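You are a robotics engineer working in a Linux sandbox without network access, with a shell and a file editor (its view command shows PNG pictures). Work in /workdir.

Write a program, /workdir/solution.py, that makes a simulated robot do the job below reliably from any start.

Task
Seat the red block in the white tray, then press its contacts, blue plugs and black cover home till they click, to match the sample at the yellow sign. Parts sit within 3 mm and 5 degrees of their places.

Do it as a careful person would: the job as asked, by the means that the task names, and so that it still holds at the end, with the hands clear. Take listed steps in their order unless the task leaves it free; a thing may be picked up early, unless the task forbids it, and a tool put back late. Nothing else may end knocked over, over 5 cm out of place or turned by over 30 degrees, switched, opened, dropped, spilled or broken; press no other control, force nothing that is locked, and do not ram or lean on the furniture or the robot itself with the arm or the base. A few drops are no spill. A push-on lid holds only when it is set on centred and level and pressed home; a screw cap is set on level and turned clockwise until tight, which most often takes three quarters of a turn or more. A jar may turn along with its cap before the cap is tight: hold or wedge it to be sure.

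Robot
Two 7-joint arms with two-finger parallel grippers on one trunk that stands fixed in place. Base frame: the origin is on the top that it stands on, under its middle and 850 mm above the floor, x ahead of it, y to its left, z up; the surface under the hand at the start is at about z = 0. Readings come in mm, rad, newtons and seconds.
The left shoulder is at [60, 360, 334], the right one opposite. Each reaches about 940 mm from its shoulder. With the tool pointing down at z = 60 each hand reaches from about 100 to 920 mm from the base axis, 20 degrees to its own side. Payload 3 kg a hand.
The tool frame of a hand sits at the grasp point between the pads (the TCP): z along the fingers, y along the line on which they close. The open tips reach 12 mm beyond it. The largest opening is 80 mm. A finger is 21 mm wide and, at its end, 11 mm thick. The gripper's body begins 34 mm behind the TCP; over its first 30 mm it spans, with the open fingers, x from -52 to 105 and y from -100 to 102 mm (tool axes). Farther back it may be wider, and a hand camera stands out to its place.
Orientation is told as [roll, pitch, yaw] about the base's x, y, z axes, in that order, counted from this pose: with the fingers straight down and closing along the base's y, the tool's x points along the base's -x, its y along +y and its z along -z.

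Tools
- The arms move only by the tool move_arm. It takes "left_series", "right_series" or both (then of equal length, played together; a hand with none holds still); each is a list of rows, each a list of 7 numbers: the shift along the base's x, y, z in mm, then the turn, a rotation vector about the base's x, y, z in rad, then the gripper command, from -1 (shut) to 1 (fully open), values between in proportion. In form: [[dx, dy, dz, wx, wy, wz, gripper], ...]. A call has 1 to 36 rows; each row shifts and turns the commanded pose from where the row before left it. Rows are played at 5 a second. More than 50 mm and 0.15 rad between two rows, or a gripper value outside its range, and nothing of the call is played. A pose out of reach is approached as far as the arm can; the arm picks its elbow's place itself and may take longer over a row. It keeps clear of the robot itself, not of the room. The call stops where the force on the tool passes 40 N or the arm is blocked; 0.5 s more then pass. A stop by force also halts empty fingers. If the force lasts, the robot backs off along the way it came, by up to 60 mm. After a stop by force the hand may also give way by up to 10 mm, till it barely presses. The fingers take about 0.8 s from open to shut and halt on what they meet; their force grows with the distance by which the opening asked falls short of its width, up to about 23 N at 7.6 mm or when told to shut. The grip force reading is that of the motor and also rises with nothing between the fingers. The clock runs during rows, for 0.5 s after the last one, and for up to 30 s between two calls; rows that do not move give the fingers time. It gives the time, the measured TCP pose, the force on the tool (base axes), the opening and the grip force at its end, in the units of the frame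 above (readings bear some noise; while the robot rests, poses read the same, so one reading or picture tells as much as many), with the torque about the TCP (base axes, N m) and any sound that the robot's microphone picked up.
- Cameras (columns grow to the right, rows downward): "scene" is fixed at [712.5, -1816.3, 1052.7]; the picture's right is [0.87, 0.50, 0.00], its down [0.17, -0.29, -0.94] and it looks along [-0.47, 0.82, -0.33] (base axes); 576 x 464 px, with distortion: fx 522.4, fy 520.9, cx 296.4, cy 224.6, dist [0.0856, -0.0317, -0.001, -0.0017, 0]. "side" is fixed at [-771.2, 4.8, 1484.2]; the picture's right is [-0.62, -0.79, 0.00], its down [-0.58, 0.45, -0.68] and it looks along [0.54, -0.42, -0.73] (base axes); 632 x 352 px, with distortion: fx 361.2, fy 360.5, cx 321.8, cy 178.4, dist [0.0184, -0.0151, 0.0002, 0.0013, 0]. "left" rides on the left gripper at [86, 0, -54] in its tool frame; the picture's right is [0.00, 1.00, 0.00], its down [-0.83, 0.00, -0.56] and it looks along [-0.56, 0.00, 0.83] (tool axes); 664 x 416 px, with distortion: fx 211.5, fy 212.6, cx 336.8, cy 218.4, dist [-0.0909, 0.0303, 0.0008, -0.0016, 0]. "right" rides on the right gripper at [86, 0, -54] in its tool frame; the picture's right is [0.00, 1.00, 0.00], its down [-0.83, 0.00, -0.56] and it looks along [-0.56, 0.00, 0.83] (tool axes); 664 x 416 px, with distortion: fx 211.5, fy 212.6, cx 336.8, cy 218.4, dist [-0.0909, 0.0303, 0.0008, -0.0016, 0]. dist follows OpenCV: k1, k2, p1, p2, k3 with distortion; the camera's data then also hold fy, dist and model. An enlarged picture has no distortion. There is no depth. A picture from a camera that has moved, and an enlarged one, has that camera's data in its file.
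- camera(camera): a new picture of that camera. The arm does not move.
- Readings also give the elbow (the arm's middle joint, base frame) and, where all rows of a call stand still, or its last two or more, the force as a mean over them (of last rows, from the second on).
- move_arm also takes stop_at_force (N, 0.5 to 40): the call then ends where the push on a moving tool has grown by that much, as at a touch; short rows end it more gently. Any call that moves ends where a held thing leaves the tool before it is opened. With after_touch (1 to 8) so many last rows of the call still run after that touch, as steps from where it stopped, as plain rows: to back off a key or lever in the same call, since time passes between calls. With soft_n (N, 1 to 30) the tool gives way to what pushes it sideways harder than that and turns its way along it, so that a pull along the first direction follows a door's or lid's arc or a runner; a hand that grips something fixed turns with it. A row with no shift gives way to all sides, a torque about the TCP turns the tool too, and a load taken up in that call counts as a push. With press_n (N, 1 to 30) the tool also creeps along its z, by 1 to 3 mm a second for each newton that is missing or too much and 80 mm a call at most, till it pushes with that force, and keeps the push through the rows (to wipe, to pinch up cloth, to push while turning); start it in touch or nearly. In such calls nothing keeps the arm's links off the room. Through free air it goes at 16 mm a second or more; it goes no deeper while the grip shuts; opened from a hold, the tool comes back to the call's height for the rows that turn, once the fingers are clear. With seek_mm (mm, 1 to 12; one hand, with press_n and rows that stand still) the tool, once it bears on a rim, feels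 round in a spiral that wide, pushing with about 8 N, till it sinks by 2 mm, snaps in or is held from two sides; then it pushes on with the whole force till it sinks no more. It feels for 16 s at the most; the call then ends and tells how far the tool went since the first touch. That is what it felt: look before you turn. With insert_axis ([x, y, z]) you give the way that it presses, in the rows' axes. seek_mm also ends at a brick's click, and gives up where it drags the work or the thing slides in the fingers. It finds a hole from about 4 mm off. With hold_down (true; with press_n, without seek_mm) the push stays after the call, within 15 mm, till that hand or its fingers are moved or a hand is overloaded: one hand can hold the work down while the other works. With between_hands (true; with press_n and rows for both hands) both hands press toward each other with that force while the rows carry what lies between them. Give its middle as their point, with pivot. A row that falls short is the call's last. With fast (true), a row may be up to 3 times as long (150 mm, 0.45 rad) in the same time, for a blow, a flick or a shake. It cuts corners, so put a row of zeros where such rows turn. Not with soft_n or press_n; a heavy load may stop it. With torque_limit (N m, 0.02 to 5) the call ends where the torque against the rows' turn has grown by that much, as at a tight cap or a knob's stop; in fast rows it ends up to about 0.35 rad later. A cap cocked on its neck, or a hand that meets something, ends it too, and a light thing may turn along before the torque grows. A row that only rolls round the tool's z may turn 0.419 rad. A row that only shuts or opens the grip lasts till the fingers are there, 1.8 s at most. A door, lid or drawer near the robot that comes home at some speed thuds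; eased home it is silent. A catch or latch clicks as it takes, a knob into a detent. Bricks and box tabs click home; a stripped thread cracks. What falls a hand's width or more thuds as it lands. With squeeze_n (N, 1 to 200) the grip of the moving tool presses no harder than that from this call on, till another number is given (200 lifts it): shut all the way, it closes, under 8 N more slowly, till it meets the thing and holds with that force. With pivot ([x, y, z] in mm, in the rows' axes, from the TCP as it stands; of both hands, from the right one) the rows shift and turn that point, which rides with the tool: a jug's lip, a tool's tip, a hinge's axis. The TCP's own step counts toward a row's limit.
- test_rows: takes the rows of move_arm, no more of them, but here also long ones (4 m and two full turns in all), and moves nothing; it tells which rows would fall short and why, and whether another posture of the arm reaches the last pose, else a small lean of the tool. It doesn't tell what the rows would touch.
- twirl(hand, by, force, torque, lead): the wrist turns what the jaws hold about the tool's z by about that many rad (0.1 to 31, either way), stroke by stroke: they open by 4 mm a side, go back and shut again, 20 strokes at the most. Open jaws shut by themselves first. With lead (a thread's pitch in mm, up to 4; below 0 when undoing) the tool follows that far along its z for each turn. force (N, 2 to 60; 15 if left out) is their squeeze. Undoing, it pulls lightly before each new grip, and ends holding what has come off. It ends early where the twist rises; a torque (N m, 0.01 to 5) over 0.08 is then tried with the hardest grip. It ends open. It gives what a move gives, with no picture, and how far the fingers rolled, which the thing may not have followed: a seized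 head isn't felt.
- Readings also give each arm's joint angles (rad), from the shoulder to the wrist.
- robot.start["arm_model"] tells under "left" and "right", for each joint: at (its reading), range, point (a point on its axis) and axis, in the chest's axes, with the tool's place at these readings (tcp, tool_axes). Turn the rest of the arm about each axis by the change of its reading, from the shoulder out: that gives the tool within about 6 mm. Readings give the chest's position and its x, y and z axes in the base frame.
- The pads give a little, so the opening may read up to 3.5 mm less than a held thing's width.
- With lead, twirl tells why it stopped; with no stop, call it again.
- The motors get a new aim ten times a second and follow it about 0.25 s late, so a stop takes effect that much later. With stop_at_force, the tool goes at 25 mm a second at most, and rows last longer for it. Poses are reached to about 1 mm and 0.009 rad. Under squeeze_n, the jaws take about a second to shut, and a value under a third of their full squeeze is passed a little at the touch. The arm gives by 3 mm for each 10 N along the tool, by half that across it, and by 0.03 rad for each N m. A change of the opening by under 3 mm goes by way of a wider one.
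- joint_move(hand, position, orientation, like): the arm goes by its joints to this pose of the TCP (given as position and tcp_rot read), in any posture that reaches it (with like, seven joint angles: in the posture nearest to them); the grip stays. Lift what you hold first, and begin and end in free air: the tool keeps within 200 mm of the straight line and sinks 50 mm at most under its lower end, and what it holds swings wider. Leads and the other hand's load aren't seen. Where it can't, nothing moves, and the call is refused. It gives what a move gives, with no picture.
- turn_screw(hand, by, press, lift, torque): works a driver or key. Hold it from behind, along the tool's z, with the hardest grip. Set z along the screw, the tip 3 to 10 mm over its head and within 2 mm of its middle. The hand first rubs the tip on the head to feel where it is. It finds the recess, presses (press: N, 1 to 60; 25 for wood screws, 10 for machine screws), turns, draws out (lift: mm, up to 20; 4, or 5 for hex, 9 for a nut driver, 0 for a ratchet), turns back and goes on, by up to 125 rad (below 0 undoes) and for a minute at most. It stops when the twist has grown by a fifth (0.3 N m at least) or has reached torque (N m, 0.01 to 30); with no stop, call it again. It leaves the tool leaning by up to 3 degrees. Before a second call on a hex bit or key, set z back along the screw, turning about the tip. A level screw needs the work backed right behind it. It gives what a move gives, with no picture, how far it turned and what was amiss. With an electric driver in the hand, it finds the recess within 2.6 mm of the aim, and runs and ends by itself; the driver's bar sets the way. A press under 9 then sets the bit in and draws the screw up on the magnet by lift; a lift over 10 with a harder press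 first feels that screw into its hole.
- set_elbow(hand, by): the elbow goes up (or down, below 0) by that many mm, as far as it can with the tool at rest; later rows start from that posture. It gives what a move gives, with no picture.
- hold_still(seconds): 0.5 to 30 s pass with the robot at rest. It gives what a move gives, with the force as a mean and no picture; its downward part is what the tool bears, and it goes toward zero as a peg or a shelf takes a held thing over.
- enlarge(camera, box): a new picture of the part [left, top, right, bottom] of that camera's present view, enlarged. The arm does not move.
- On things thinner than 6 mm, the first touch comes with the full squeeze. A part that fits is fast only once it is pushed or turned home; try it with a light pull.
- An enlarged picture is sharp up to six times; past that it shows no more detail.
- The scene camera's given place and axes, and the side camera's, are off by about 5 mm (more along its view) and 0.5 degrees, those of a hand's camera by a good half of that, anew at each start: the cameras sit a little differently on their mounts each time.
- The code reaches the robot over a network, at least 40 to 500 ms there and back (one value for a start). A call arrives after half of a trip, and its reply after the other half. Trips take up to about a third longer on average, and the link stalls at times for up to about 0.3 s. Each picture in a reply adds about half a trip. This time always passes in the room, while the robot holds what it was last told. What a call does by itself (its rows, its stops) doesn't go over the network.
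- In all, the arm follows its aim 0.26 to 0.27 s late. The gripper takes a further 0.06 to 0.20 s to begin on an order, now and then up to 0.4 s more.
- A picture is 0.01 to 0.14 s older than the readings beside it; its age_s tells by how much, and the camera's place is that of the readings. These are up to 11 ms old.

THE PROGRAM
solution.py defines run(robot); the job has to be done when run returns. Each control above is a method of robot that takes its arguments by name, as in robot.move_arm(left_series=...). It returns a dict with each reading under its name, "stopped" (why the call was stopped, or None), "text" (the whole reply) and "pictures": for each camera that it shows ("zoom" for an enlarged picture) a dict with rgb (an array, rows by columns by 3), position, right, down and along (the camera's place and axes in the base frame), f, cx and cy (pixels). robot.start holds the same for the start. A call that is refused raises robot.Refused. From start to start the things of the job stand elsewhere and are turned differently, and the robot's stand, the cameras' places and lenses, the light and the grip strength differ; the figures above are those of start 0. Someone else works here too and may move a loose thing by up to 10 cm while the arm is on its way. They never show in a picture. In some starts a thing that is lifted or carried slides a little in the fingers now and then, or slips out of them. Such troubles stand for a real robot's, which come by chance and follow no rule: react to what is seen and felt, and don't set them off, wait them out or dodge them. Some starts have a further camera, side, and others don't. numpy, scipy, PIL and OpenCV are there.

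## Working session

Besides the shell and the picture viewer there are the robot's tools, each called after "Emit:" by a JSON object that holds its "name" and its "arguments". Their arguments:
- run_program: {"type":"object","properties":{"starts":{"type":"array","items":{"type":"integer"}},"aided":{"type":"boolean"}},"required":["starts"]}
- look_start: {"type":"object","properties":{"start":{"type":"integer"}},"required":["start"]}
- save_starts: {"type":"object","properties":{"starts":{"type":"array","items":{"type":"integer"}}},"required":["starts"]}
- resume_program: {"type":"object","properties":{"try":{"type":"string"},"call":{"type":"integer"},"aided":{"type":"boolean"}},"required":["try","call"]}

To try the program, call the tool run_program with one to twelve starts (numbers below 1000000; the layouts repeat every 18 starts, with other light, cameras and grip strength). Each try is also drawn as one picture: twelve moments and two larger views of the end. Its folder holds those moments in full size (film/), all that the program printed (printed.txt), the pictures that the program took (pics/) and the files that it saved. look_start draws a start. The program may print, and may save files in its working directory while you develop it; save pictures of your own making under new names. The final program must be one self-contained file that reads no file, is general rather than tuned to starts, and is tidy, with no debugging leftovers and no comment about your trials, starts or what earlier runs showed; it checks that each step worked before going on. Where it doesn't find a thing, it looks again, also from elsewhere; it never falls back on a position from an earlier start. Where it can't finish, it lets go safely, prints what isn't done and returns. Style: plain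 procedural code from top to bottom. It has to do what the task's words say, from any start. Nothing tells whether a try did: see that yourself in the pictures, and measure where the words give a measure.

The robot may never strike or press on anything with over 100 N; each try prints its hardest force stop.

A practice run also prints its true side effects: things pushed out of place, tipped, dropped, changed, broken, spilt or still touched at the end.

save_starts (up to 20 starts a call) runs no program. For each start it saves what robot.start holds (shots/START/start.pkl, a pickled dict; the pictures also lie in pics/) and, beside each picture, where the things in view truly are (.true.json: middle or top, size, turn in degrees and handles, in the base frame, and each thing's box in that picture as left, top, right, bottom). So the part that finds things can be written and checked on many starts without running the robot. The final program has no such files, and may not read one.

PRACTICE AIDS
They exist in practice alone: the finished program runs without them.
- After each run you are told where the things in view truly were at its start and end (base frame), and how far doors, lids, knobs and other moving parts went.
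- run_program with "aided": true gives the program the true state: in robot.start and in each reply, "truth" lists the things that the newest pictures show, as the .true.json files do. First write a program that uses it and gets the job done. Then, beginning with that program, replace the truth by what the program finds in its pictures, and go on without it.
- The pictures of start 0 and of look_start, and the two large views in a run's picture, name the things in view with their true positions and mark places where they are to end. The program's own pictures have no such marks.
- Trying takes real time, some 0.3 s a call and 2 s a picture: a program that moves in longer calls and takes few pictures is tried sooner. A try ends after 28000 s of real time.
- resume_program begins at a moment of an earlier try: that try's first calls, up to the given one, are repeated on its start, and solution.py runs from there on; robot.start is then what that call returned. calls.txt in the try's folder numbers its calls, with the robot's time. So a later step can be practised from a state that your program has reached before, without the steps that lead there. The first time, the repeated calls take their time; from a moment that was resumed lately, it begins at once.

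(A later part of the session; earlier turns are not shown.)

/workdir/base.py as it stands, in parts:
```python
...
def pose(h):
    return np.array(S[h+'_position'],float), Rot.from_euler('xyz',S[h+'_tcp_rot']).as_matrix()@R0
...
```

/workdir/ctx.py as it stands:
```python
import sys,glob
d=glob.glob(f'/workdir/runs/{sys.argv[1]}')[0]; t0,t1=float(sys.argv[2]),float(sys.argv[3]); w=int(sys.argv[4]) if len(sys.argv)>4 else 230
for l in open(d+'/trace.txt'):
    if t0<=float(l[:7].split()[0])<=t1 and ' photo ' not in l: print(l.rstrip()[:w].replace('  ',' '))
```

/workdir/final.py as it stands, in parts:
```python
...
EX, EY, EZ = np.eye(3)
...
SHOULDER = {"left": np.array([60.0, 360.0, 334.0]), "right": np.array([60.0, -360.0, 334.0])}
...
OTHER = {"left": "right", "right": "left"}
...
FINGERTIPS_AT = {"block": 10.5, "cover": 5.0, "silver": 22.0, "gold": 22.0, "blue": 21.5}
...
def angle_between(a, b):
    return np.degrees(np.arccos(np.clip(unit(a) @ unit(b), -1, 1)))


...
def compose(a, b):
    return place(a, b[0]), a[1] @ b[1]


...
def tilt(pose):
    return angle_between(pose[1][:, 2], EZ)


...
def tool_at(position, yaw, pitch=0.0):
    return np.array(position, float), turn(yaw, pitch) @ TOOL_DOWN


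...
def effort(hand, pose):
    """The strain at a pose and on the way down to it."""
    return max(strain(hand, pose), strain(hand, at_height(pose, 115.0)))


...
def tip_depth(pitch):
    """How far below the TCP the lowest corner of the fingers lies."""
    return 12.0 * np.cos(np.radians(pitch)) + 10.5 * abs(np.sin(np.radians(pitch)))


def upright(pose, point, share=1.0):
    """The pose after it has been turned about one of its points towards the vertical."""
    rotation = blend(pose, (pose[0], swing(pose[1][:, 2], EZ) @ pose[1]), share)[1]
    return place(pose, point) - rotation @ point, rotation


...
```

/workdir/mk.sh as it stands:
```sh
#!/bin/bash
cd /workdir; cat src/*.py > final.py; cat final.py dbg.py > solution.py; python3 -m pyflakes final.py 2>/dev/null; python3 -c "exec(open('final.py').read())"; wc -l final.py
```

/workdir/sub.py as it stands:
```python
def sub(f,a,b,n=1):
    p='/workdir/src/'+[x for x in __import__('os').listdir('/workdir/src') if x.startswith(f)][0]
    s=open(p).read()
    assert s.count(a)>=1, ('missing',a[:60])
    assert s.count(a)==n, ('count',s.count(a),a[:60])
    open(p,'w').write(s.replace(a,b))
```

```bash
cd /workdir && cat > p6.py <<'E'
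from sub import sub
sub('f','''    """Ways to grip the block or the cover by its long sides, as (cost, tool pose, opening)."""
    shares = (0, 0.5, 1) if tilt(pose) > 4 else (0,)
    for share, lift, yaw, x, pitch, opening in itertools.product(
            shares, (0, 4.5), (0, 180), (0, -12, 12, -24, 24, -33, 33, -42, 42), (0, -15, 15, -28, 28), (68, 58)):
        frame = upright(pose, np.array([x, 0, 17.0]), share)
        tool = compose(frame, tool_at((x, 0, FINGERTIPS_AT[name] + lift + tip_depth(pitch)), yaw, pitch))
        askew = abs(90 - angle_between(tool[1][:, 1], pose[1][:, 2]))
        if askew < 13 and angle_between(tool[1][:, 2], -pose[1][:, 2]) < 30:
            yield abs(x) / 8 + max(pitch / 3, -pitch / 5) + (opening < 60) + 3 * share + lift / 2 + askew / 5, tool, opening
''','''    """Ways to grip the block or the cover by its long sides, as (cost, tool pose, opening).

    A hand that is rolled a little keeps its body over something tall that stands beside the part.
    """
    shares = (0, 0.5, 1) if tilt(pose) > 4 else (0,)
    styles = ((0, 0, 68), (0, 0, 58), (0, 4.5, 68), (0, 4.5, 58), (-10, 5, 68), (10, 5, 68))
    for share, (roll, lift, opening), yaw, x, pitch in itertools.product(
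            shares, styles, (0, 180), (0, -12, 12, -24, 24, -33, 33, -42, 42), (0, -15, 15, -28, 28)):
        frame = upright(pose, np.array([x, 0, 17.0]), share)
        position, rotation = tool_at((x, 0, FINGERTIPS_AT[name] + lift + tip_depth(pitch)), yaw, pitch)
        tool = compose(frame, (position, Rotation.from_rotvec(roll * EX, degrees=True).as_matrix() @ rotation))
        askew = abs(90 - angle_between(tool[1][:, 1], pose[1][:, 2]))
        if askew < 13 and angle_between(tool[1][:, 2], -pose[1][:, 2]) < 30:
            cost = abs(x) / 8 + max(pitch / 3, -pitch / 5) + (opening < 60) + 3 * share + lift / 2
            yield cost + askew / 5 + abs(roll) / 2, tool, opening
''')
sub('f','''    options = [(cost, hand, tool, opening) for cost, tool, opening in part_grasps(name, pose) if cost < 5 for hand in SHOULDER]
''','''    options = [(cost, hand, tool, opening) for cost, tool, opening in part_grasps(name, pose) for hand in SHOULDER
               if cost < 5 and crossing(hand, tool) < 50]
''')
sub('d','''def ranked(cell''','''def crossing(hand, pose):
    """How far a pose lies within the room that the other arm needs round its own base."""
    return max(0, 270 - np.linalg.norm((pose[0] - SHOULDER[OTHER[hand]])[:2]))


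def ranked(cell''')
sub('d','''        load, crossing = effort(hand, pose), max(0, 270 - np.linalg.norm((pose[0] - SHOULDER[OTHER[hand]])[:2]))
''','''        load = effort(hand, pose)
''')
sub('d','''crossing / 15''','''crossing(hand, pose) / 15''')
E
python3 p6.py; ./mk.sh; cat > test_roll.py <<'E'


_pg = part_grasps
def part_grasps(name, pose):
    for cost, tool, opening in _pg(name, pose):
        rolled = abs(tool[1][2, 1]) > 0.1
        yield (cost - 9.5 if rolled else cost + 30), tool, opening
def read_sample(cell): cell.pattern = []
def make_room(cell): pass
E
cat final.py dbg.py test_roll.py > solution.py
```

```text
1725 final.py
```

Emit:
{"name": "run_program", "arguments": {"starts": [5004,620,621,628], "aided": true}}

```text
start 5004: the program ran to its end; ended at 227 s after 114 calls; force stops 0; side effects: none; picture: runs/038_start5004/film.png
truly, at the start (base frame, mm): white tray middle [415.0, 71.0, 12.0], turned -27.0 degrees; red block middle [563.0, -60.0, 12.0], turned -141.0 degrees; silver contact middle [505.0, -178.0, 21.0], turned 174.0 degrees; gold contact middle [323.0, -94.0, 21.0], turned 111.0 degrees; silver contact middle [414.0, -81.0, 25.0], turned 135.0 degrees; blue plug middle [254.0, 2.0, 19.0], turned -114.0 degrees; blue plug middle [207.0, 88.0, 19.0], turned 80.0 degrees; silver contact middle [478.0, -161.0, 21.0], turned 143.0 degrees; silver contact middle [401.0, -129.0, 21.0], turned 100.0 degrees; gold contact middle [254.0, 98.0, 21.0], turned -19.0 degrees; black cover middle [306.0, 226.0, 10.0], turned -55.0 degrees; hopper lid middle [539.0, -470.0, 140.0], turned to -0.0 degrees (shut 0.0, open 112.0); backlight button middle [653.0, -455.0, 34.0], slid to -0.0 (shut 0.0, open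 4.0); contact rack middle [357.0, -25.0, 10.0], turned 135.0 degrees
truly, at the end (base frame, mm): white tray middle [415.0, 71.0, 12.0], turned -27.0 degrees; red block middle [415.0, 71.0, 27.0], turned -27.0 degrees; silver contact middle [505.0, -178.0, 21.0], turned 174.0 degrees; gold contact middle [323.0, -94.0, 21.0], turned 111.0 degrees; silver contact middle [414.0, -81.0, 25.0], turned 135.0 degrees; blue plug middle [254.0, 2.0, 19.0], turned -114.0 degrees; blue plug middle [207.0, 88.0, 19.0], turned 80.0 degrees; silver contact middle [478.0, -161.0, 21.0], turned 143.0 degrees; silver contact middle [401.0, -129.0, 21.0], turned 100.0 degrees; gold contact middle [254.0, 98.0, 21.0], turned -19.0 degrees; black cover middle [415.0, 71.0, 40.0], turned -26.0 degrees; hopper lid middle [539.0, -470.0, 140.0], turned to -0.0 degrees (shut 0.0, open 112.0); backlight button middle [653.0, -455.0, 34.0], slid to -0.0 (shut 0.0, open 4.0)
truly, parts that move: hopper lid turns from 0 (shut) to 112 (open) degrees: -0 at the start, -0 to -0 on the way, -0 at the end; backlight button slides from 0 (shut) to 4 (open) mm: -0 at the start, -0 to -0 on the way, -0 at the end
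227 Done.
real 413 cpu 86 pics 30 clicks 1

start 620: the program ran to its end; ended at 235 s after 109 calls; force stops 0; side effects: none; picture: runs/038_start620/film.png
truly, at the start (base frame, mm): white tray middle [499.0, 71.0, 12.0], turned 135.0 degrees; red block middle [594.0, -57.0, 12.0], turned -81.0 degrees; silver contact middle [539.0, -159.0, 21.0], turned 14.0 degrees; gold contact middle [330.0, -106.0, 21.0], turned 122.0 degrees; silver contact middle [463.0, -120.0, 21.0], turned -15.0 degrees; blue plug middle [386.0, 120.0, 19.0], turned -151.0 degrees; blue plug middle [324.0, -16.0, 19.0], turned -74.0 degrees; silver contact middle [449.0, 22.0, 21.0], turned 10.0 degrees; silver contact middle [548.0, -118.0, 21.0], turned -48.0 degrees; gold contact middle [355.0, 100.0, 21.0], turned -110.0 degrees; black cover middle [350.0, 222.0, 10.0], turned 123.0 degrees; hopper lid middle [574.0, -434.0, 140.0], turned to -0.0 degrees (shut 0.0, open 112.0); contact rack middle [392.0, 11.0, 10.0], turned 135.0 degrees; backlight button middle [688.0, -420.0, 34.0], slid to -0.0 (shut 0.0, open 4.0); straight pin middle [469.0, -546.0, 110.0], turned -177.0 degrees; straight pin middle [469.0, -549.0, 110.0], turned -180.0 degrees
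truly, at the end (base frame, mm): white tray middle [499.0, 71.0, 12.0], turned 135.0 degrees; red block middle [499.0, 72.0, 27.0], turned 135.0 degrees; silver contact middle [539.0, -159.0, 21.0], turned 14.0 degrees; gold contact middle [330.0, -106.0, 21.0], turned 122.0 degrees; silver contact middle [463.0, -120.0, 21.0], turned -15.0 degrees; blue plug middle [386.0, 120.0, 19.0], turned -151.0 degrees; blue plug middle [324.0, -16.0, 19.0], turned -74.0 degrees; silver contact middle [449.0, 22.0, 21.0], turned 10.0 degrees; silver contact middle [548.0, -118.0, 21.0], turned -48.0 degrees; gold contact middle [355.0, 100.0, 21.0], turned -110.0 degrees; black cover middle [499.0, 72.0, 40.0], turned 135.0 degrees; hopper lid middle [574.0, -434.0, 140.0], turned to -0.0 degrees (shut 0.0, open 112.0); backlight button middle [688.0, -420.0, 34.0], slid to -0.0 (shut 0.0, open 4.0)
truly, parts that move: hopper lid turns from 0 (shut) to 112 (open) degrees: -0 at the start, -0 to -0 on the way, -0 at the end; backlight button slides from 0 (shut) to 4 (open) mm: -0 at the start, -0 to -0 on the way, -0 at the end
235 Done.
real 411 cpu 87 pics 29 clicks 1

start 621: the program ran to its end; ended at 212 s after 111 calls; force stops 0; side effects: none; picture: runs/038_start621/film.png
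truly, at the start (base frame, mm): white tray middle [469.0, 75.0, 12.0], turned 146.0 degrees; red block middle [571.0, -37.0, 12.0], turned -136.0 degrees; silver contact middle [408.0, -139.0, 21.0], turned -84.0 degrees; gold contact middle [382.0, -67.0, 21.0], turned 33.0 degrees; silver contact middle [452.0, -119.0, 21.0], turned 159.0 degrees; blue plug middle [257.0, 38.0, 19.0], turned 78.0 degrees; blue plug middle [275.0, 69.0, 19.0], turned -30.0 degrees; silver contact middle [406.0, -93.0, 21.0], turned 111.0 degrees; silver contact middle [330.0, -94.0, 21.0], turned 50.0 degrees; gold contact middle [347.0, 123.0, 21.0], turned -62.0 degrees; black cover middle [383.0, 217.0, 10.0], turned -46.0 degrees; hopper lid middle [574.0, -434.0, 140.0], turned to -0.0 degrees (shut 0.0, open 112.0); backlight button middle [688.0, -420.0, 34.0], slid to -0.0 (shut 0.0, open 4.0); straight pin middle [486.0, -536.0, 110.0], turned 21.0 degrees; straight pin middle [474.0, -532.0, 110.0], turned 63.0 degrees; bent pin middle [455.0, -521.0, 110.0], turned 45.0 degrees
truly, at the end (base frame, mm): white tray middle [468.0, 75.0, 12.0], turned 145.0 degrees; red block middle [468.0, 75.0, 27.0], turned 145.0 degrees; silver contact middle [408.0, -139.0, 21.0], turned -84.0 degrees; gold contact middle [382.0, -67.0, 21.0], turned 33.0 degrees; silver contact middle [452.0, -119.0, 21.0], turned 159.0 degrees; blue plug middle [257.0, 38.0, 19.0], turned 78.0 degrees; blue plug middle [275.0, 69.0, 19.0], turned -30.0 degrees; silver contact middle [406.0, -93.0, 21.0], turned 111.0 degrees; silver contact middle [330.0, -94.0, 21.0], turned 50.0 degrees; gold contact middle [347.0, 123.0, 21.0], turned -62.0 degrees; black cover middle [468.0, 75.0, 40.0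], turned -35.0 degrees; hopper lid middle [574.0, -434.0, 140.0], turned to -0.0 degrees (shut 0.0, open 112.0); backlight button middle [688.0, -420.0, 34.0], slid to -0.0 (shut 0.0, open 4.0)
truly, parts that move: hopper lid turns from 0 (shut) to 112 (open) degrees: -0 at the start, -0 to -0 on the way, -0 at the end; backlight button slides from 0 (shut) to 4 (open) mm: -0 at the start, -0 to -0 on the way, -0 at the end
212 Done.
real 367 cpu 72 pics 29 clicks 1

start 628: the program ran to its end; ended at 379 s after 167 calls; force stops 0; side effects: none; picture: runs/038_start628/film.png
truly, at the start (base frame, mm): white tray middle [483.0, 66.0, 12.0], turned 50.0 degrees; red block middle [599.0, -35.0, 12.0], turned -157.0 degrees; silver contact middle [508.0, -125.0, 21.0], turned 49.0 degrees; gold contact middle [381.0, 22.0, 25.0], turned 135.0 degrees; silver contact middle [435.0, -89.0, 21.0], turned 163.0 degrees; blue plug middle [414.0, 105.0, 19.0], turned 21.0 degrees; blue plug middle [301.0, 75.0, 23.0], turned 111.0 degrees; silver contact middle [525.0, -3.0, 21.0], turned 51.0 degrees; silver contact middle [372.0, -28.0, 21.0], turned -1.0 degrees; gold contact middle [461.0, 164.0, 21.0], turned 15.0 degrees; black cover middle [341.0, 226.0, 10.0], turned -49.0 degrees; hopper lid middle [574.0, -434.0, 140.0], turned to -0.0 degrees (shut 0.0, open 112.0); contact rack middle [392.0, 11.0, 10.0], turned 135.0 degrees
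truly, at the end (base frame, mm): white tray middle [483.0, 66.0, 12.0], turned 50.0 degrees; red block middle [483.0, 66.0, 27.0], turned 50.0 degrees; silver contact middle [508.0, -125.0, 21.0], turned 49.0 degrees; gold contact middle [381.0, 22.0, 25.0], turned 135.0 degrees; silver contact middle [435.0, -89.0, 21.0], turned 163.0 degrees; blue plug middle [414.0, 105.0, 19.0], turned 21.0 degrees; blue plug middle [301.0, 75.0, 23.0], turned 111.0 degrees; silver contact middle [525.0, -3.0, 21.0], turned 51.0 degrees; silver contact middle [372.0, -28.0, 21.0], turned -1.0 degrees; gold contact middle [461.0, 164.0, 21.0], turned 15.0 degrees; black cover middle [387.0, 180.0, 10.0], turned -139.0 degrees; hopper lid middle [574.0, -434.0, 140.0], turned to -0.0 degrees (shut 0.0, open 112.0)
truly, parts that move: hopper lid turns from 0 (shut) to 112 (open) degrees: -0 at the start, -0 to -0 on the way, -0 at the end
179 cover: it slipped out of the fingers
218 cover: there was no room to take it
233 cover: there was no room to take it
248 cover: there was no room to take it
260 cover: there was no room to take it
273 cover: there was no room to take it
288 cover: there was no room to take it
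304 cover: there was no room to take it
320 cover: there was no room to take it
332 cover: there was no room to take it
345 cover: there was no room to take it
361 cover: there was no room to take it
379 Not done: cover
real 673 cpu 236 pics 50 clicks 0
```

```bash
cd /workdir && for s in 5004 620 621 628; do echo == $s; grep -A3 " grasp" runs/038_start$s/trace.txt | grep -v photo | cut -c1-170; grep " closed\| held\|leant" runs/038_start$s/trace.txt | cut -c1-150; done; python3 ctx.py 038_start628 165 235 220 | head -50
```

```text
== 5004
 121.2  grasp block <563.2 -59.8 -0.2|-141.7 -0.0 0.0> [right,<563.3 -59.8 27.3|38.3 0.0 -10.0>] 68
 123.8   play r 5 4.0 <563.2 -58.9 27.5|38.4 -0.2 -10.2> err [-0.   0.8  0.2] F [ 0.2 -0.7 -0.4] w 67.70 e-21 [ 289. -248.  538.] 
 125.8   play r 1  <563.6 -59.6 27.6|38.4 -0.3 -10.2> err [ 0.4 -0.2  0.2] F [-0.8 -0.7  0.1] w 51.30 e-16 [ 286. -244.  541.] 
--
 191.6  grasp cover <305.9 227.1 -0.8|124.5 0.0 0.0> [right,<305.9 227.1 21.2|124.5 0.0 10.0>] 68
 194.3   play r 6 4.0 <306.2 226.8 21.3|124.4 0.3 9.8> err [ 0.2 -0.4  0.1] F [ 0.7 -0.4  0.8] w 67.60 e-101 [ 260. -144.  474.] 
 196.1   play r 1  <306.5 226.6 21.1|124.4 0.1 10.2> err [ 0.4 -0.4 -0.1] F [-0.1  0.1 -0.1] w 49.70 e-102 [ 262. -144.  475.] 
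 125.8  closed <0.6 -0.0 27.7|180.0 -0.4 0.0> 51.30
 135.2  held <0.6 -0.0 27.7|180.0 -0.4 0.0>
 146.3  held <0.6 -0.0 27.7|180.0 -0.4 0.0>
 156.3  held <0.6 -0.0 27.7|180.0 -0.4 0.0>
 166.3  held <-1.3 2.3 28.6|-179.5 0.2 6.9>
 196.1  closed <-0.6 -0.0 22.1|0.0 -0.4 0.0> 49.70
 201.2  held <-0.6 -0.0 22.1|0.0 -0.4 0.0>
== 620
 126.1  grasp block <594.5 -56.5 -0.3|-81.7 0.0 -0.0> [right,<594.5 -56.5 27.2|98.3 -0.0 -10.0>] 68
 129.1   play r 5 4.0 <594.4 -56.7 27.8|98.4 -0.1 -10.1> err [-0.1 -0.3  0.6] F [0.5 0.1 0.5] w 68.10 e-15 [ 295. -244.  533.] 
 130.8   play r 1  <594.4 -56.7 28.0|98.4 -0.2 -10.0> err [-0.  -0.2  0.6] F [-0.2 -0.3  0.2] w 51.20 e-18 [ 295. -248.  531.] 
--
 194.4  grasp cover <350.5 222.8 -0.7|122.3 -0.0 0.0> [right,<363.3 202.5 21.3|122.3 -0.0 10.0>] 68
 197.5   play r 6 4.0 <364.1 202.3 20.2|122.4 0.3 10.3> err [ 0.4 -0.3 -1.1] F [ 0.3  0.3 -0.4] w 67.80 e-67 [ 254. -143.  482.] 
 199.2   play r 1  <364.2 201.9 20.1|122.4 -0.0 9.9> err [ 0.3 -0.6 -0.7] F [ 1.1 -0.9  0. ] w 49.80 e-64 [ 250. -142.  484.] 
 130.8  closed <-0.2 -0.0 27.7|180.0 -0.0 0.0> 51.20
 139.3  held <-0.2 -0.0 27.7|180.0 -0.0 0.0>
 150.9  held <-0.2 -0.0 27.7|180.0 -0.0 0.0>
 161.7  held <-2.4 1.8 28.9|-179.3 1.3 6.4>
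 199.2  closed <-24.6 0.0 20.9|0.0 -0.6 0.0> 49.80
 204.1  held <-24.7 -2.1 21.0|-0.0 0.6 5.0>
== 621
 121.0  grasp block <570.9 -36.3 -0.3|-135.8 -0.0 -0.0> [right,<570.9 -36.3 27.2|44.2 0.0 -10.0>] 68
 123.7   play r 5 4.0 <570.9 -37.2 26.7|44.3 0.0 -10.1> err [-0.  -1.  -0.5] F [ 0.6 -0.1 -0.3] w 68.10 e-34 [ 297. -251.  529.] 
 125.4   play r 1  <570.8 -37.1 26.9|44.3 -0.1 -10.0> err [-0.1 -0.5 -0.1] F [ 0.1 -0.5  0. ] w 50.90 e-34 [ 298. -250.  527.] 
--
 171.1  grasp cover <382.7 217.8 -0.9|133.7 -0.0 0.0> [right,<382.7 217.8 21.1|133.7 -0.0 10.0>] 68
 174.0   play r 6 4.0 <384.1 216.8 19.7|133.8 0.2 10.0> err [ 1.7 -1.  -1.4] F [-1.  -0.8  1.4] w 67.90 e-114 [ 300. -167.  440.] 
 175.9   play r 1  <384.0 216.7 19.6|133.8 0.2 10.0> err [ 0.9 -0.7 -0.9] F [-0.6  0.7  0.2] w 49.80 e-114 [ 300. -167.  440.] 
 125.4  closed <-0.7 0.0 26.7|180.0 0.0 -0.0> 50.90
 131.4  held <-2.2 2.5 28.1|-179.7 0.5 8.1>
 137.3  held <-0.8 3.3 27.1|-179.9 -0.2 9.9>
 142.8  held <0.7 3.2 27.2|-179.7 -4.7 9.4>
 175.9  closed <-2.0 0.0 20.3|-0.0 -0.3 0.0> 49.80
 182.3  held <-1.8 -1.8 20.6|0.0 0.2 5.4>
== 628
 120.0  grasp block <598.8 -34.5 -0.2|-157.1 -0.0 0.0> [right,<598.8 -34.5 27.3|22.9 0.0 10.0>] 68
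 122.5   play r 5 4.0 <600.9 -35.2 27.8|23.0 0.0 10.1> err [ 2.2 -0.7  0.5] F [ 0.   0.3 -0.6] w 68.10 e27 [ 278. -197.  513.] 
 124.1   play r 1  <600.9 -35.3 27.8|23.0 0.0 10.1> err [ 1.3 -0.5  0.3] F [ 0.5  0.2 -0.3] w 51.00 e27 [ 278. -197.  513.] 
--
 170.9  grasp cover <340.7 227.0 -0.1|130.7 0.0 0.0> [right,<356.4 208.8 21.9|130.7 0.0 10.0>] 68
 173.7   play r 6 4.0 <356.9 208.9 22.5|130.7 0.0 10.1> err [0.6 0.2 0.6] F [0.1 0.3 0.2] w 67.80 e-25 [ 214. -120.  493.] 
 175.3   play r 1  <357.0 208.9 22.6|130.7 0.0 10.1> err [0.5 0.1 0.5] F [ 0.1 -0.7  0.2] w 49.80 e-25 [ 215. -118.  491.] 
 124.1  closed <1.8 0.0 28.0|180.0 -0.0 -0.0> 51.00
 133.6  held <1.4 -0.3 32.8|179.9 0.0 -1.5>
 139.3  held <3.0 -0.1 32.7|179.7 -4.4 -1.0>
 143.8  held <3.0 -0.2 32.6|179.8 -4.1 -1.1>
 175.3  closed <-24.3 0.0 22.7|0.0 -0.4 0.0> 49.80
 170.9  play r 13 <361.0 212.3 61.4|130.7 0.0 10.1> err [ 0.8 0.2 -0.6] F [ 0.4 -0.2 0.2] w 67.80 e-23 [ 210. -126. 509.]
 170.9 grasp cover <340.7 227.0 -0.1|130.7 0.0 0.0> [right,<356.4 208.8 21.9|130.7 0.0 10.0>] 68
 173.7  play r 6 4.0 <356.9 208.9 22.5|130.7 0.0 10.1> err [0.6 0.2 0.6] F [0.1 0.3 0.2] w 67.80 e-25 [ 214. -120. 493.]
 175.3  play r 1 <357.0 208.9 22.6|130.7 0.0 10.1> err [0.5 0.1 0.5] F [ 0.1 -0.7 0.2] w 49.80 e-25 [ 215. -118. 491.]
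 175.3 closed <-24.3 0.0 22.7|0.0 -0.4 0.0> 49.80
 179.2 PRINT cover: it slipped out of the fingers
 179.2 == seat_cover real 312 cpu 65
 179.2 == search_patch [433.5 148.6 95.1] real 312 cpu 65
 181.0  play r 5 <361.7 272.0 211.2|54.6 18.0 0.0> err [-0.3 -1. -1. ] F [ 0.1 -0.8 0.5] w 0.00 e1 [184. -97. 485.]
 181.0  noway r <578.9 128.7 210.0|54.8 20.0 0.0> strain 1.05 n5 every row is in reach
 183.0  play r 4 <445.3 150.8 228.4|55.0 5.2 0.1> err [-0.7 0.2 -0.5] F [-0.3 0.6 0.8] w 0.00 e14 [ 172. -187. 587.]
 183.0  noway r <492.6 248.0 198.0|54.8 33.0 0.0> strain 1.39 n4 every row is in reach
 183.0  noway r <562.8 183.3 200.6|54.8 29.7 0.0> strain 1.32
 184.8  play r 3 <530.3 114.4 223.2|54.7 10.0 0.3> err [ 0. -0.5 0.7] F [ 0.9 -0.1 0.8] w 0.00 e19 [ 218. -175. 556.]
 184.8 find_part [pic25,pic26,pic27] cover None None
 184.8 propped [pic25,pic26,pic27] cover <386.5 180.7 -12.8|41.2 -0.1 3.4> 0.76
 184.8 find_pins [pic25,pic26,pic27] b[413.5 105.6 18.8  0.3]:0.76 g[460.7 164.4 20.4  0.6]:0.73 s[380.6 22.4 24.8  1.6]:0.64 s[558.5 119.7  1.  99. ]:0.21 s[334.6 66.6 25.1  1.2]:0.21 s[301.5 75.  24.6  
 216.7  play r 4 <441.1 152.8 131.0|68.3 0.0 -0.1> err [-0.5 -1.  0.6] F [-0.3 0. -0.3] w 0.00 e18 [ 182. -164. 565.]
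 218.5  play r 3 <328.5 200.3 130.6|68.2 -0.1 -0.2> err [-1.7 2.  0.2] F [1. 0. 0.2] w 0.00 e9 [ 145. -160. 574.]
 218.5 best_part [pic28,pic29] cover <386.3 180.1 -12.7|41.4 -0.1 0.8> 0.80
 218.5 find_pins [pic28,pic29] s[423.5 223.4 10.7 90.4]:0.30 s[434.6 156.4 21.6  8.1]:0.25 s[366.5 146.5 12.3  4.5]:0.18 s[421.3 193.1 27.7  2.6]:0.16 s[336.9 177.5 21.6  1.1]:0.11
 218.5 == push_out cover <386.3 180.1 -12.7|41.4 -0.1 0.8> real 409 cpu 118
 218.5 PRINT cover: there was no room to take it
 218.5 == seat_cover real 410 cpu 119
 230.8  play r 1 <331.0 204.4 130.3|62.7 -0.1 -0.1> err [-0.3 0.4 -0.2] F [ 0.6 -0.4 -0.5] w 0.00 e8 [ 150. -154. 570.]
 232.6  play r 3 <438.2 149.7 131.0|62.6 0.0 0.2> err [0.3 0.9 0.5] F [0. 0.9 0. ] w 0.00 e11 [ 186. -170. 568.]
 232.6 best_part [pic30,pic31] cover <386.1 179.8 -12.7|41.4 0.3 0.1> 0.76
 232.6 find_pins [pic30,pic31] s[351.6 144.  28.5  2.7]:0.28 s[432.2 156.3 21.6  4.4]:0.24 s[434. 229.8  4.5 94.6]:0.18 s[386.3 162.7 11.7  6.3]:0.14 s[322.3 181.7 21.3  3.5]:0.12
 232.6 == push_out cover <386.1 179.8 -12.7|41.4 0.3 0.1> real 438 cpu 131
 232.6 PRINT cover: there was no room to take it
 232.6 == seat_cover real 439 cpu 132
```

```bash
cd /workdir && ls && wc -l src/*.py && cat mk.sh && cat src/a_head.py
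```

```text
an1.py
an2.py
an3.py
an4.py
an5.py
base.py
body.py
cal.pkl
ctx.py
data.py
dbg.py
dev.py
e1.py
e10.py
e11.py
e12.py
e13.py
e14.py
e15.py
e16.py
e17.py
e18.py
e19.py
e2.py
e20.py
e3.py
e4.py
e5.py
e6.py
e7.py
e8.py
e9.py
elb.py
final.py
mk.sh
p1.py
p2.py
p3.py
p4.py
p5.py
p6.py
pics
rep.py
runs
shots
solution.py
src
src_022
src_026
src_027
src_032
src_034
src_037
src_v1
src_v2
start0
sub.py
summ.py
t1.py
t10.py
t11.py
t12.py
t13.py
t14.py
t15.py
t16.py
t17.py
t18.py
t19.py
t2.py
t20.py
t21.py
t22.py
t23.py
t24.py
t25.py
t26.py
t27.py
t28.py
t29.py
t3.py
t30.py
t31.py
t4.py
t5.py
t6.py
t7.py
t8.py
t9.py
test_block.py
test_block2.py
test_rescue.py
test_roll.py
util.py
x1.py
x2.py
x3.py
x4.py
x5.py
x6.py
x7.py
y1.py
y2.py
y3.py
y4.py
y5.py
y6.py
y7.py
y8.py
y9.py
z1.py
  207 src/a_head.py
  268 src/b_vision.py
  115 src/c_pins.py
  247 src/d_motion.py
  305 src/e_look.py
  583 src/f_skills.py
 1725 total
#!/bin/bash
cd /workdir; cat src/*.py > final.py; cat final.py dbg.py > solution.py; python3 -m pyflakes final.py 2>/dev/null; python3 -c "exec(open('final.py').read())"; wc -l final.py
"""Assemble the connector: block into the tray, then contacts, plugs and cover, as in the sample.

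Units are mm and degrees. A pose is a pair (position, rotation matrix). A box is a pair
(pose, half sizes). Things are found by matching their edges in the hand cameras' pictures.
"""
import contextlib
import heapq
import itertools
import re
from types import SimpleNamespace

import cv2
import numpy as np
from scipy import fft, ndimage
from scipy.optimize import least_squares
from scipy.spatial.transform import Rotation

EX, EY, EZ = np.eye(3)
ORIGIN = (np.zeros(3), np.eye(3))
TABLE = ((np.array([0.0, 0.0, -25.0]), np.eye(3)), np.array([2000.0, 2000.0, 25.0]))
CLUTTER = ((np.array([0.0, 0.0, 19.0]), np.eye(3)), TABLE[1])
BOX_SIGNS = np.array([[x, y, z] for x in (-1, 1) for y in (-1, 1) for z in (-1, 1)])
BOX_EDGES = [(a, a | bit) for a in range(8) for bit in (1, 2, 4) if not a & bit]
TOOL_DOWN = np.diag([-1.0, 1.0, -1.0])
SHOULDER = {"left": np.array([60.0, 360.0, 334.0]), "right": np.array([60.0, -360.0, 334.0])}
EASY_YAW = {"left": -45.0, "right": 45.0}
OTHER = {"left": "right", "right": "left"}
REST = {"left": (565.0, 565.0, 420.0), "right": (565.0, -565.0, 420.0)}
MEETING = (460.0, 0.0, 230.0)
PALM_BALLS = np.array([[0, 53, -80.0], [0, -53, -80.0], [0, 0, -105.0]])
BALL_RADIUS = 57.5
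HOVER_HEIGHT = 62.0
SURE, CERTAIN = 0.33, 0.43

# The parts, each in its own frame: origin under its middle, yellow key dot towards -x, -y.
SIZE = {"tray": (140, 84, 24), "sample": (140, 84, 24), "block": (104, 50, 24),
        "cover": (111, 50, 20), "rack": (256, 30, 20)}
HOLES = np.array([[x, y, 24.0] for y in (-12.5, 12.5) for x in (-37.5, -12.5, 12.5, 37.5)])
TRAY_MARKS = np.array([[-58, -32, 24.0], [-61, 33, 24.15], [61, 33, 24.15], [61, -33, 24.15]])
KEY_DOT = {"tray": TRAY_MARKS[0], "sample": TRAY_MARKS[0], "block": np.array([-45.6, -17.0, 24.0])}
RACK_HOLES = np.array([[x, 0, 4.0] for x in range(-112, 113, 32)])
FEET_IN_HOLES = {"rack": RACK_HOLES, "block": HOLES - 15 * EZ, "cover": HOLES - 20 * EZ, "tray": HOLES[:0]}
POCKET_FLOOR = 15.0
COVER_SEAT = 30.0
TIP_RADIUS, SHANK, SHANK_RADIUS, COLLAR_TOP, COLLAR_RADIUS = 2.5, 16.0, 3.4, 18.6, 5.9
PIN_LENGTH = {"silver": 42.0, "gold": 42.0, "blue": 38.0}
PIN_RADIUS = {"silver": 4.0, "gold": 3.0, "blue": 4.0}
FINGERTIPS_AT = {"block": 10.5, "cover": 5.0, "silver": 22.0, "gold": 22.0, "blue": 21.5}


# ---------------------------------------------------------------- geometry

def unit(v):
    return v / np.maximum(np.linalg.norm(v, axis=-1, keepdims=True), 1e-9)


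def turn(yaw, pitch=0.0):
    return Rotation.from_euler("ZY", [yaw, pitch], degrees=True).as_matrix()


def heading(v):
    return np.degrees(np.arctan2(v[1], v[0]))


def wrap(angle):
    return (angle + 180.0) % 360.0 - 180.0


def angle_between(a, b):
    return np.degrees(np.arccos(np.clip(unit(a) @ unit(b), -1, 1)))


def swing(a, b):
    """The smallest rotation that takes the direction a to b."""
    return Rotation.from_rotvec(unit(np.cross(a, b)) * angle_between(a, b), degrees=True).as_matrix()


def flat_pose(x, y, z, yaw):
    return np.array([x, y, z], float), turn(yaw)


def place(pose, points):
    return np.asarray(points, float) @ pose[1].T + pose[0]


def local(pose, points):
    return (np.asarray(points, float) - pose[0]) @ pose[1]


def compose(a, b):
    return place(a, b[0]), a[1] @ b[1]


def inverse(pose):
    return -pose[0] @ pose[1], pose[1].T


def shifted(pose, by):
    return pose[0] + by, pose[1]


def blend(a, b, share):
    by = Rotation.from_matrix(b[1] @ a[1].T).as_rotvec()
    return a[0] + share * (b[0] - a[0]), Rotation.from_rotvec(share * by).as_matrix() @ a[1]


def tilt(pose):
    return angle_between(pose[1][:, 2], EZ)


def box(pose, low, high):
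    low, high = np.array(low, float), np.array(high, float)
    return (place(pose, (low + high) / 2), pose[1]), (high - low) / 2


def corners(body, margin=0.0):
    return place(body[0], BOX_SIGNS * (body[1] + margin))


def distance_to(bodies, points):
    """The distance of each point from the nearest box, below zero inside one."""
    nearest = np.full(np.shape(points)[:-1], np.inf)
    for pose, half in bodies:
        out = np.abs(local(pose, points)) - half
        gap = np.linalg.norm(np.maximum(out, 0), axis=-1) + np.minimum(out.max(-1), 0)
        nearest = np.minimum(nearest, gap)
    return nearest


def blocked(bodies, eye, points):
    """Tells for each point whether a box lies between it and the eye."""
    ways = (points - eye).reshape(-1, 3).T
    hit = np.zeros(ways.shape[1], bool)
    for pose, half in bodies:
        start, way = local(pose, eye), pose[1].T @ ways + 1e-9
        a, b = (-half - start)[:, None] / way, (half - start)[:, None] / way
        enter, leave = np.minimum(a, b).max(0), np.maximum(a, b).min(0)
        hit |= (enter < leave) & (enter < 1) & (leave > 0)
    return hit.reshape(points.shape[:-1])


def finger_boxes(tool, opening):
    bodies = []
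    for side in (-1, 1):
        for inner, outer, front, back in ((0, 11.5, 12, -9), (6, 18, -9, -16), (6, 26, -16, -36)):
            y = sorted([side * (opening / 2 + inner), side * (opening / 2 + outer)])
            bodies.append(box(tool, (-10.5, y[0], back), (10.5, y[1], front)))
    return bodies


def palm_boxes(tool):
    return [box(tool, (low, -side, back), (high, side, front)) for low, high, side, back, front in (
        (-32, 32, 104, -104, -33), (-53, 110, 19, -104, -43), (-50, 50, 50, -200, -102), (-75, 0, 75, -145, -104))]


def trunk_boxes():
    return [box(ORIGIN, (-60, -60, 0), (60, 60, 330))] + [
        box((SHOULDER[hand] * [1, 1, 0], np.eye(3)), (-150, -75, 0), (72, 75, 140)) for hand in SHOULDER]


def sign_boxes(sample_pose):
    return [box(sample_pose, (-67, 42, 0), (67, 46, 125))]


def thing_boxes(name, pose):
    if name in PIN_LENGTH:
        top = PIN_LENGTH[name]
        return [box(pose, (-r, -r, low), (r, r, high)) for r, low, high in (
            (3.0, 0, SHANK), (5.2, SHANK, COLLAR_TOP), (0.87 * PIN_RADIUS[name], COLLAR_TOP, top - 2), (1.5, top - 2, top))]
    x, y, z = SIZE[name]
    bodies = [box(pose, (-x / 2, -y / 2, 0), (x / 2, y / 2, z))]
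    if name == "sample":
        bodies += [box(pose, (-56, -25, 0), (56, 25, 50)), box(pose, (-42, -17, 0), (42, 17, 65))] + sign_boxes(pose)
    return bodies


def boxes_of(things):
    return [body for name, pose in things for body in thing_boxes(name, pose)]


def edge_points(bodies, spacing):
    points = []
    for body in bodies:
        ends = corners(body)
        for a, b in BOX_EDGES:
            points.append(np.linspace(ends[a], ends[b], 2 + int(np.linalg.norm(ends[b] - ends[a]) / spacing)))
    return np.concatenate(points)


def shape_of(bodies, spacing, balls=PALM_BALLS[:0]):
    """Boxes and balls, ready for measuring gaps: the boxes, and points with their radii."""
    points = edge_points(bodies, spacing)
    return bodies, np.vstack([points, balls]), np.r_[np.zeros(len(points)), np.full(len(balls), BALL_RADIUS)]


PALM = shape_of(palm_boxes(ORIGIN), 8.0, PALM_BALLS)


def gap(shape, pose, obstacles):
    """The least distance between the obstacles and a shape that is given in the frame of this pose."""
    bodies, points, radii = shape[0], place(pose, shape[1]), shape[2]
    low, high = (points - radii[:, None]).min(0) - 40, (points + radii[:, None]).max(0) + 40
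    near = [b for b in obstacles if (np.abs(b[0][0] - (low + high) / 2) < (high - low) / 2 + np.abs(b[0][1]) @ b[1]).all()]
    if not near:
        return 40.0
    tips = local(pose, np.concatenate([corners(b) for b in near]))
    return min(40.0, (distance_to(near, points) - radii).min(), distance_to(bodies, tips).min())
```

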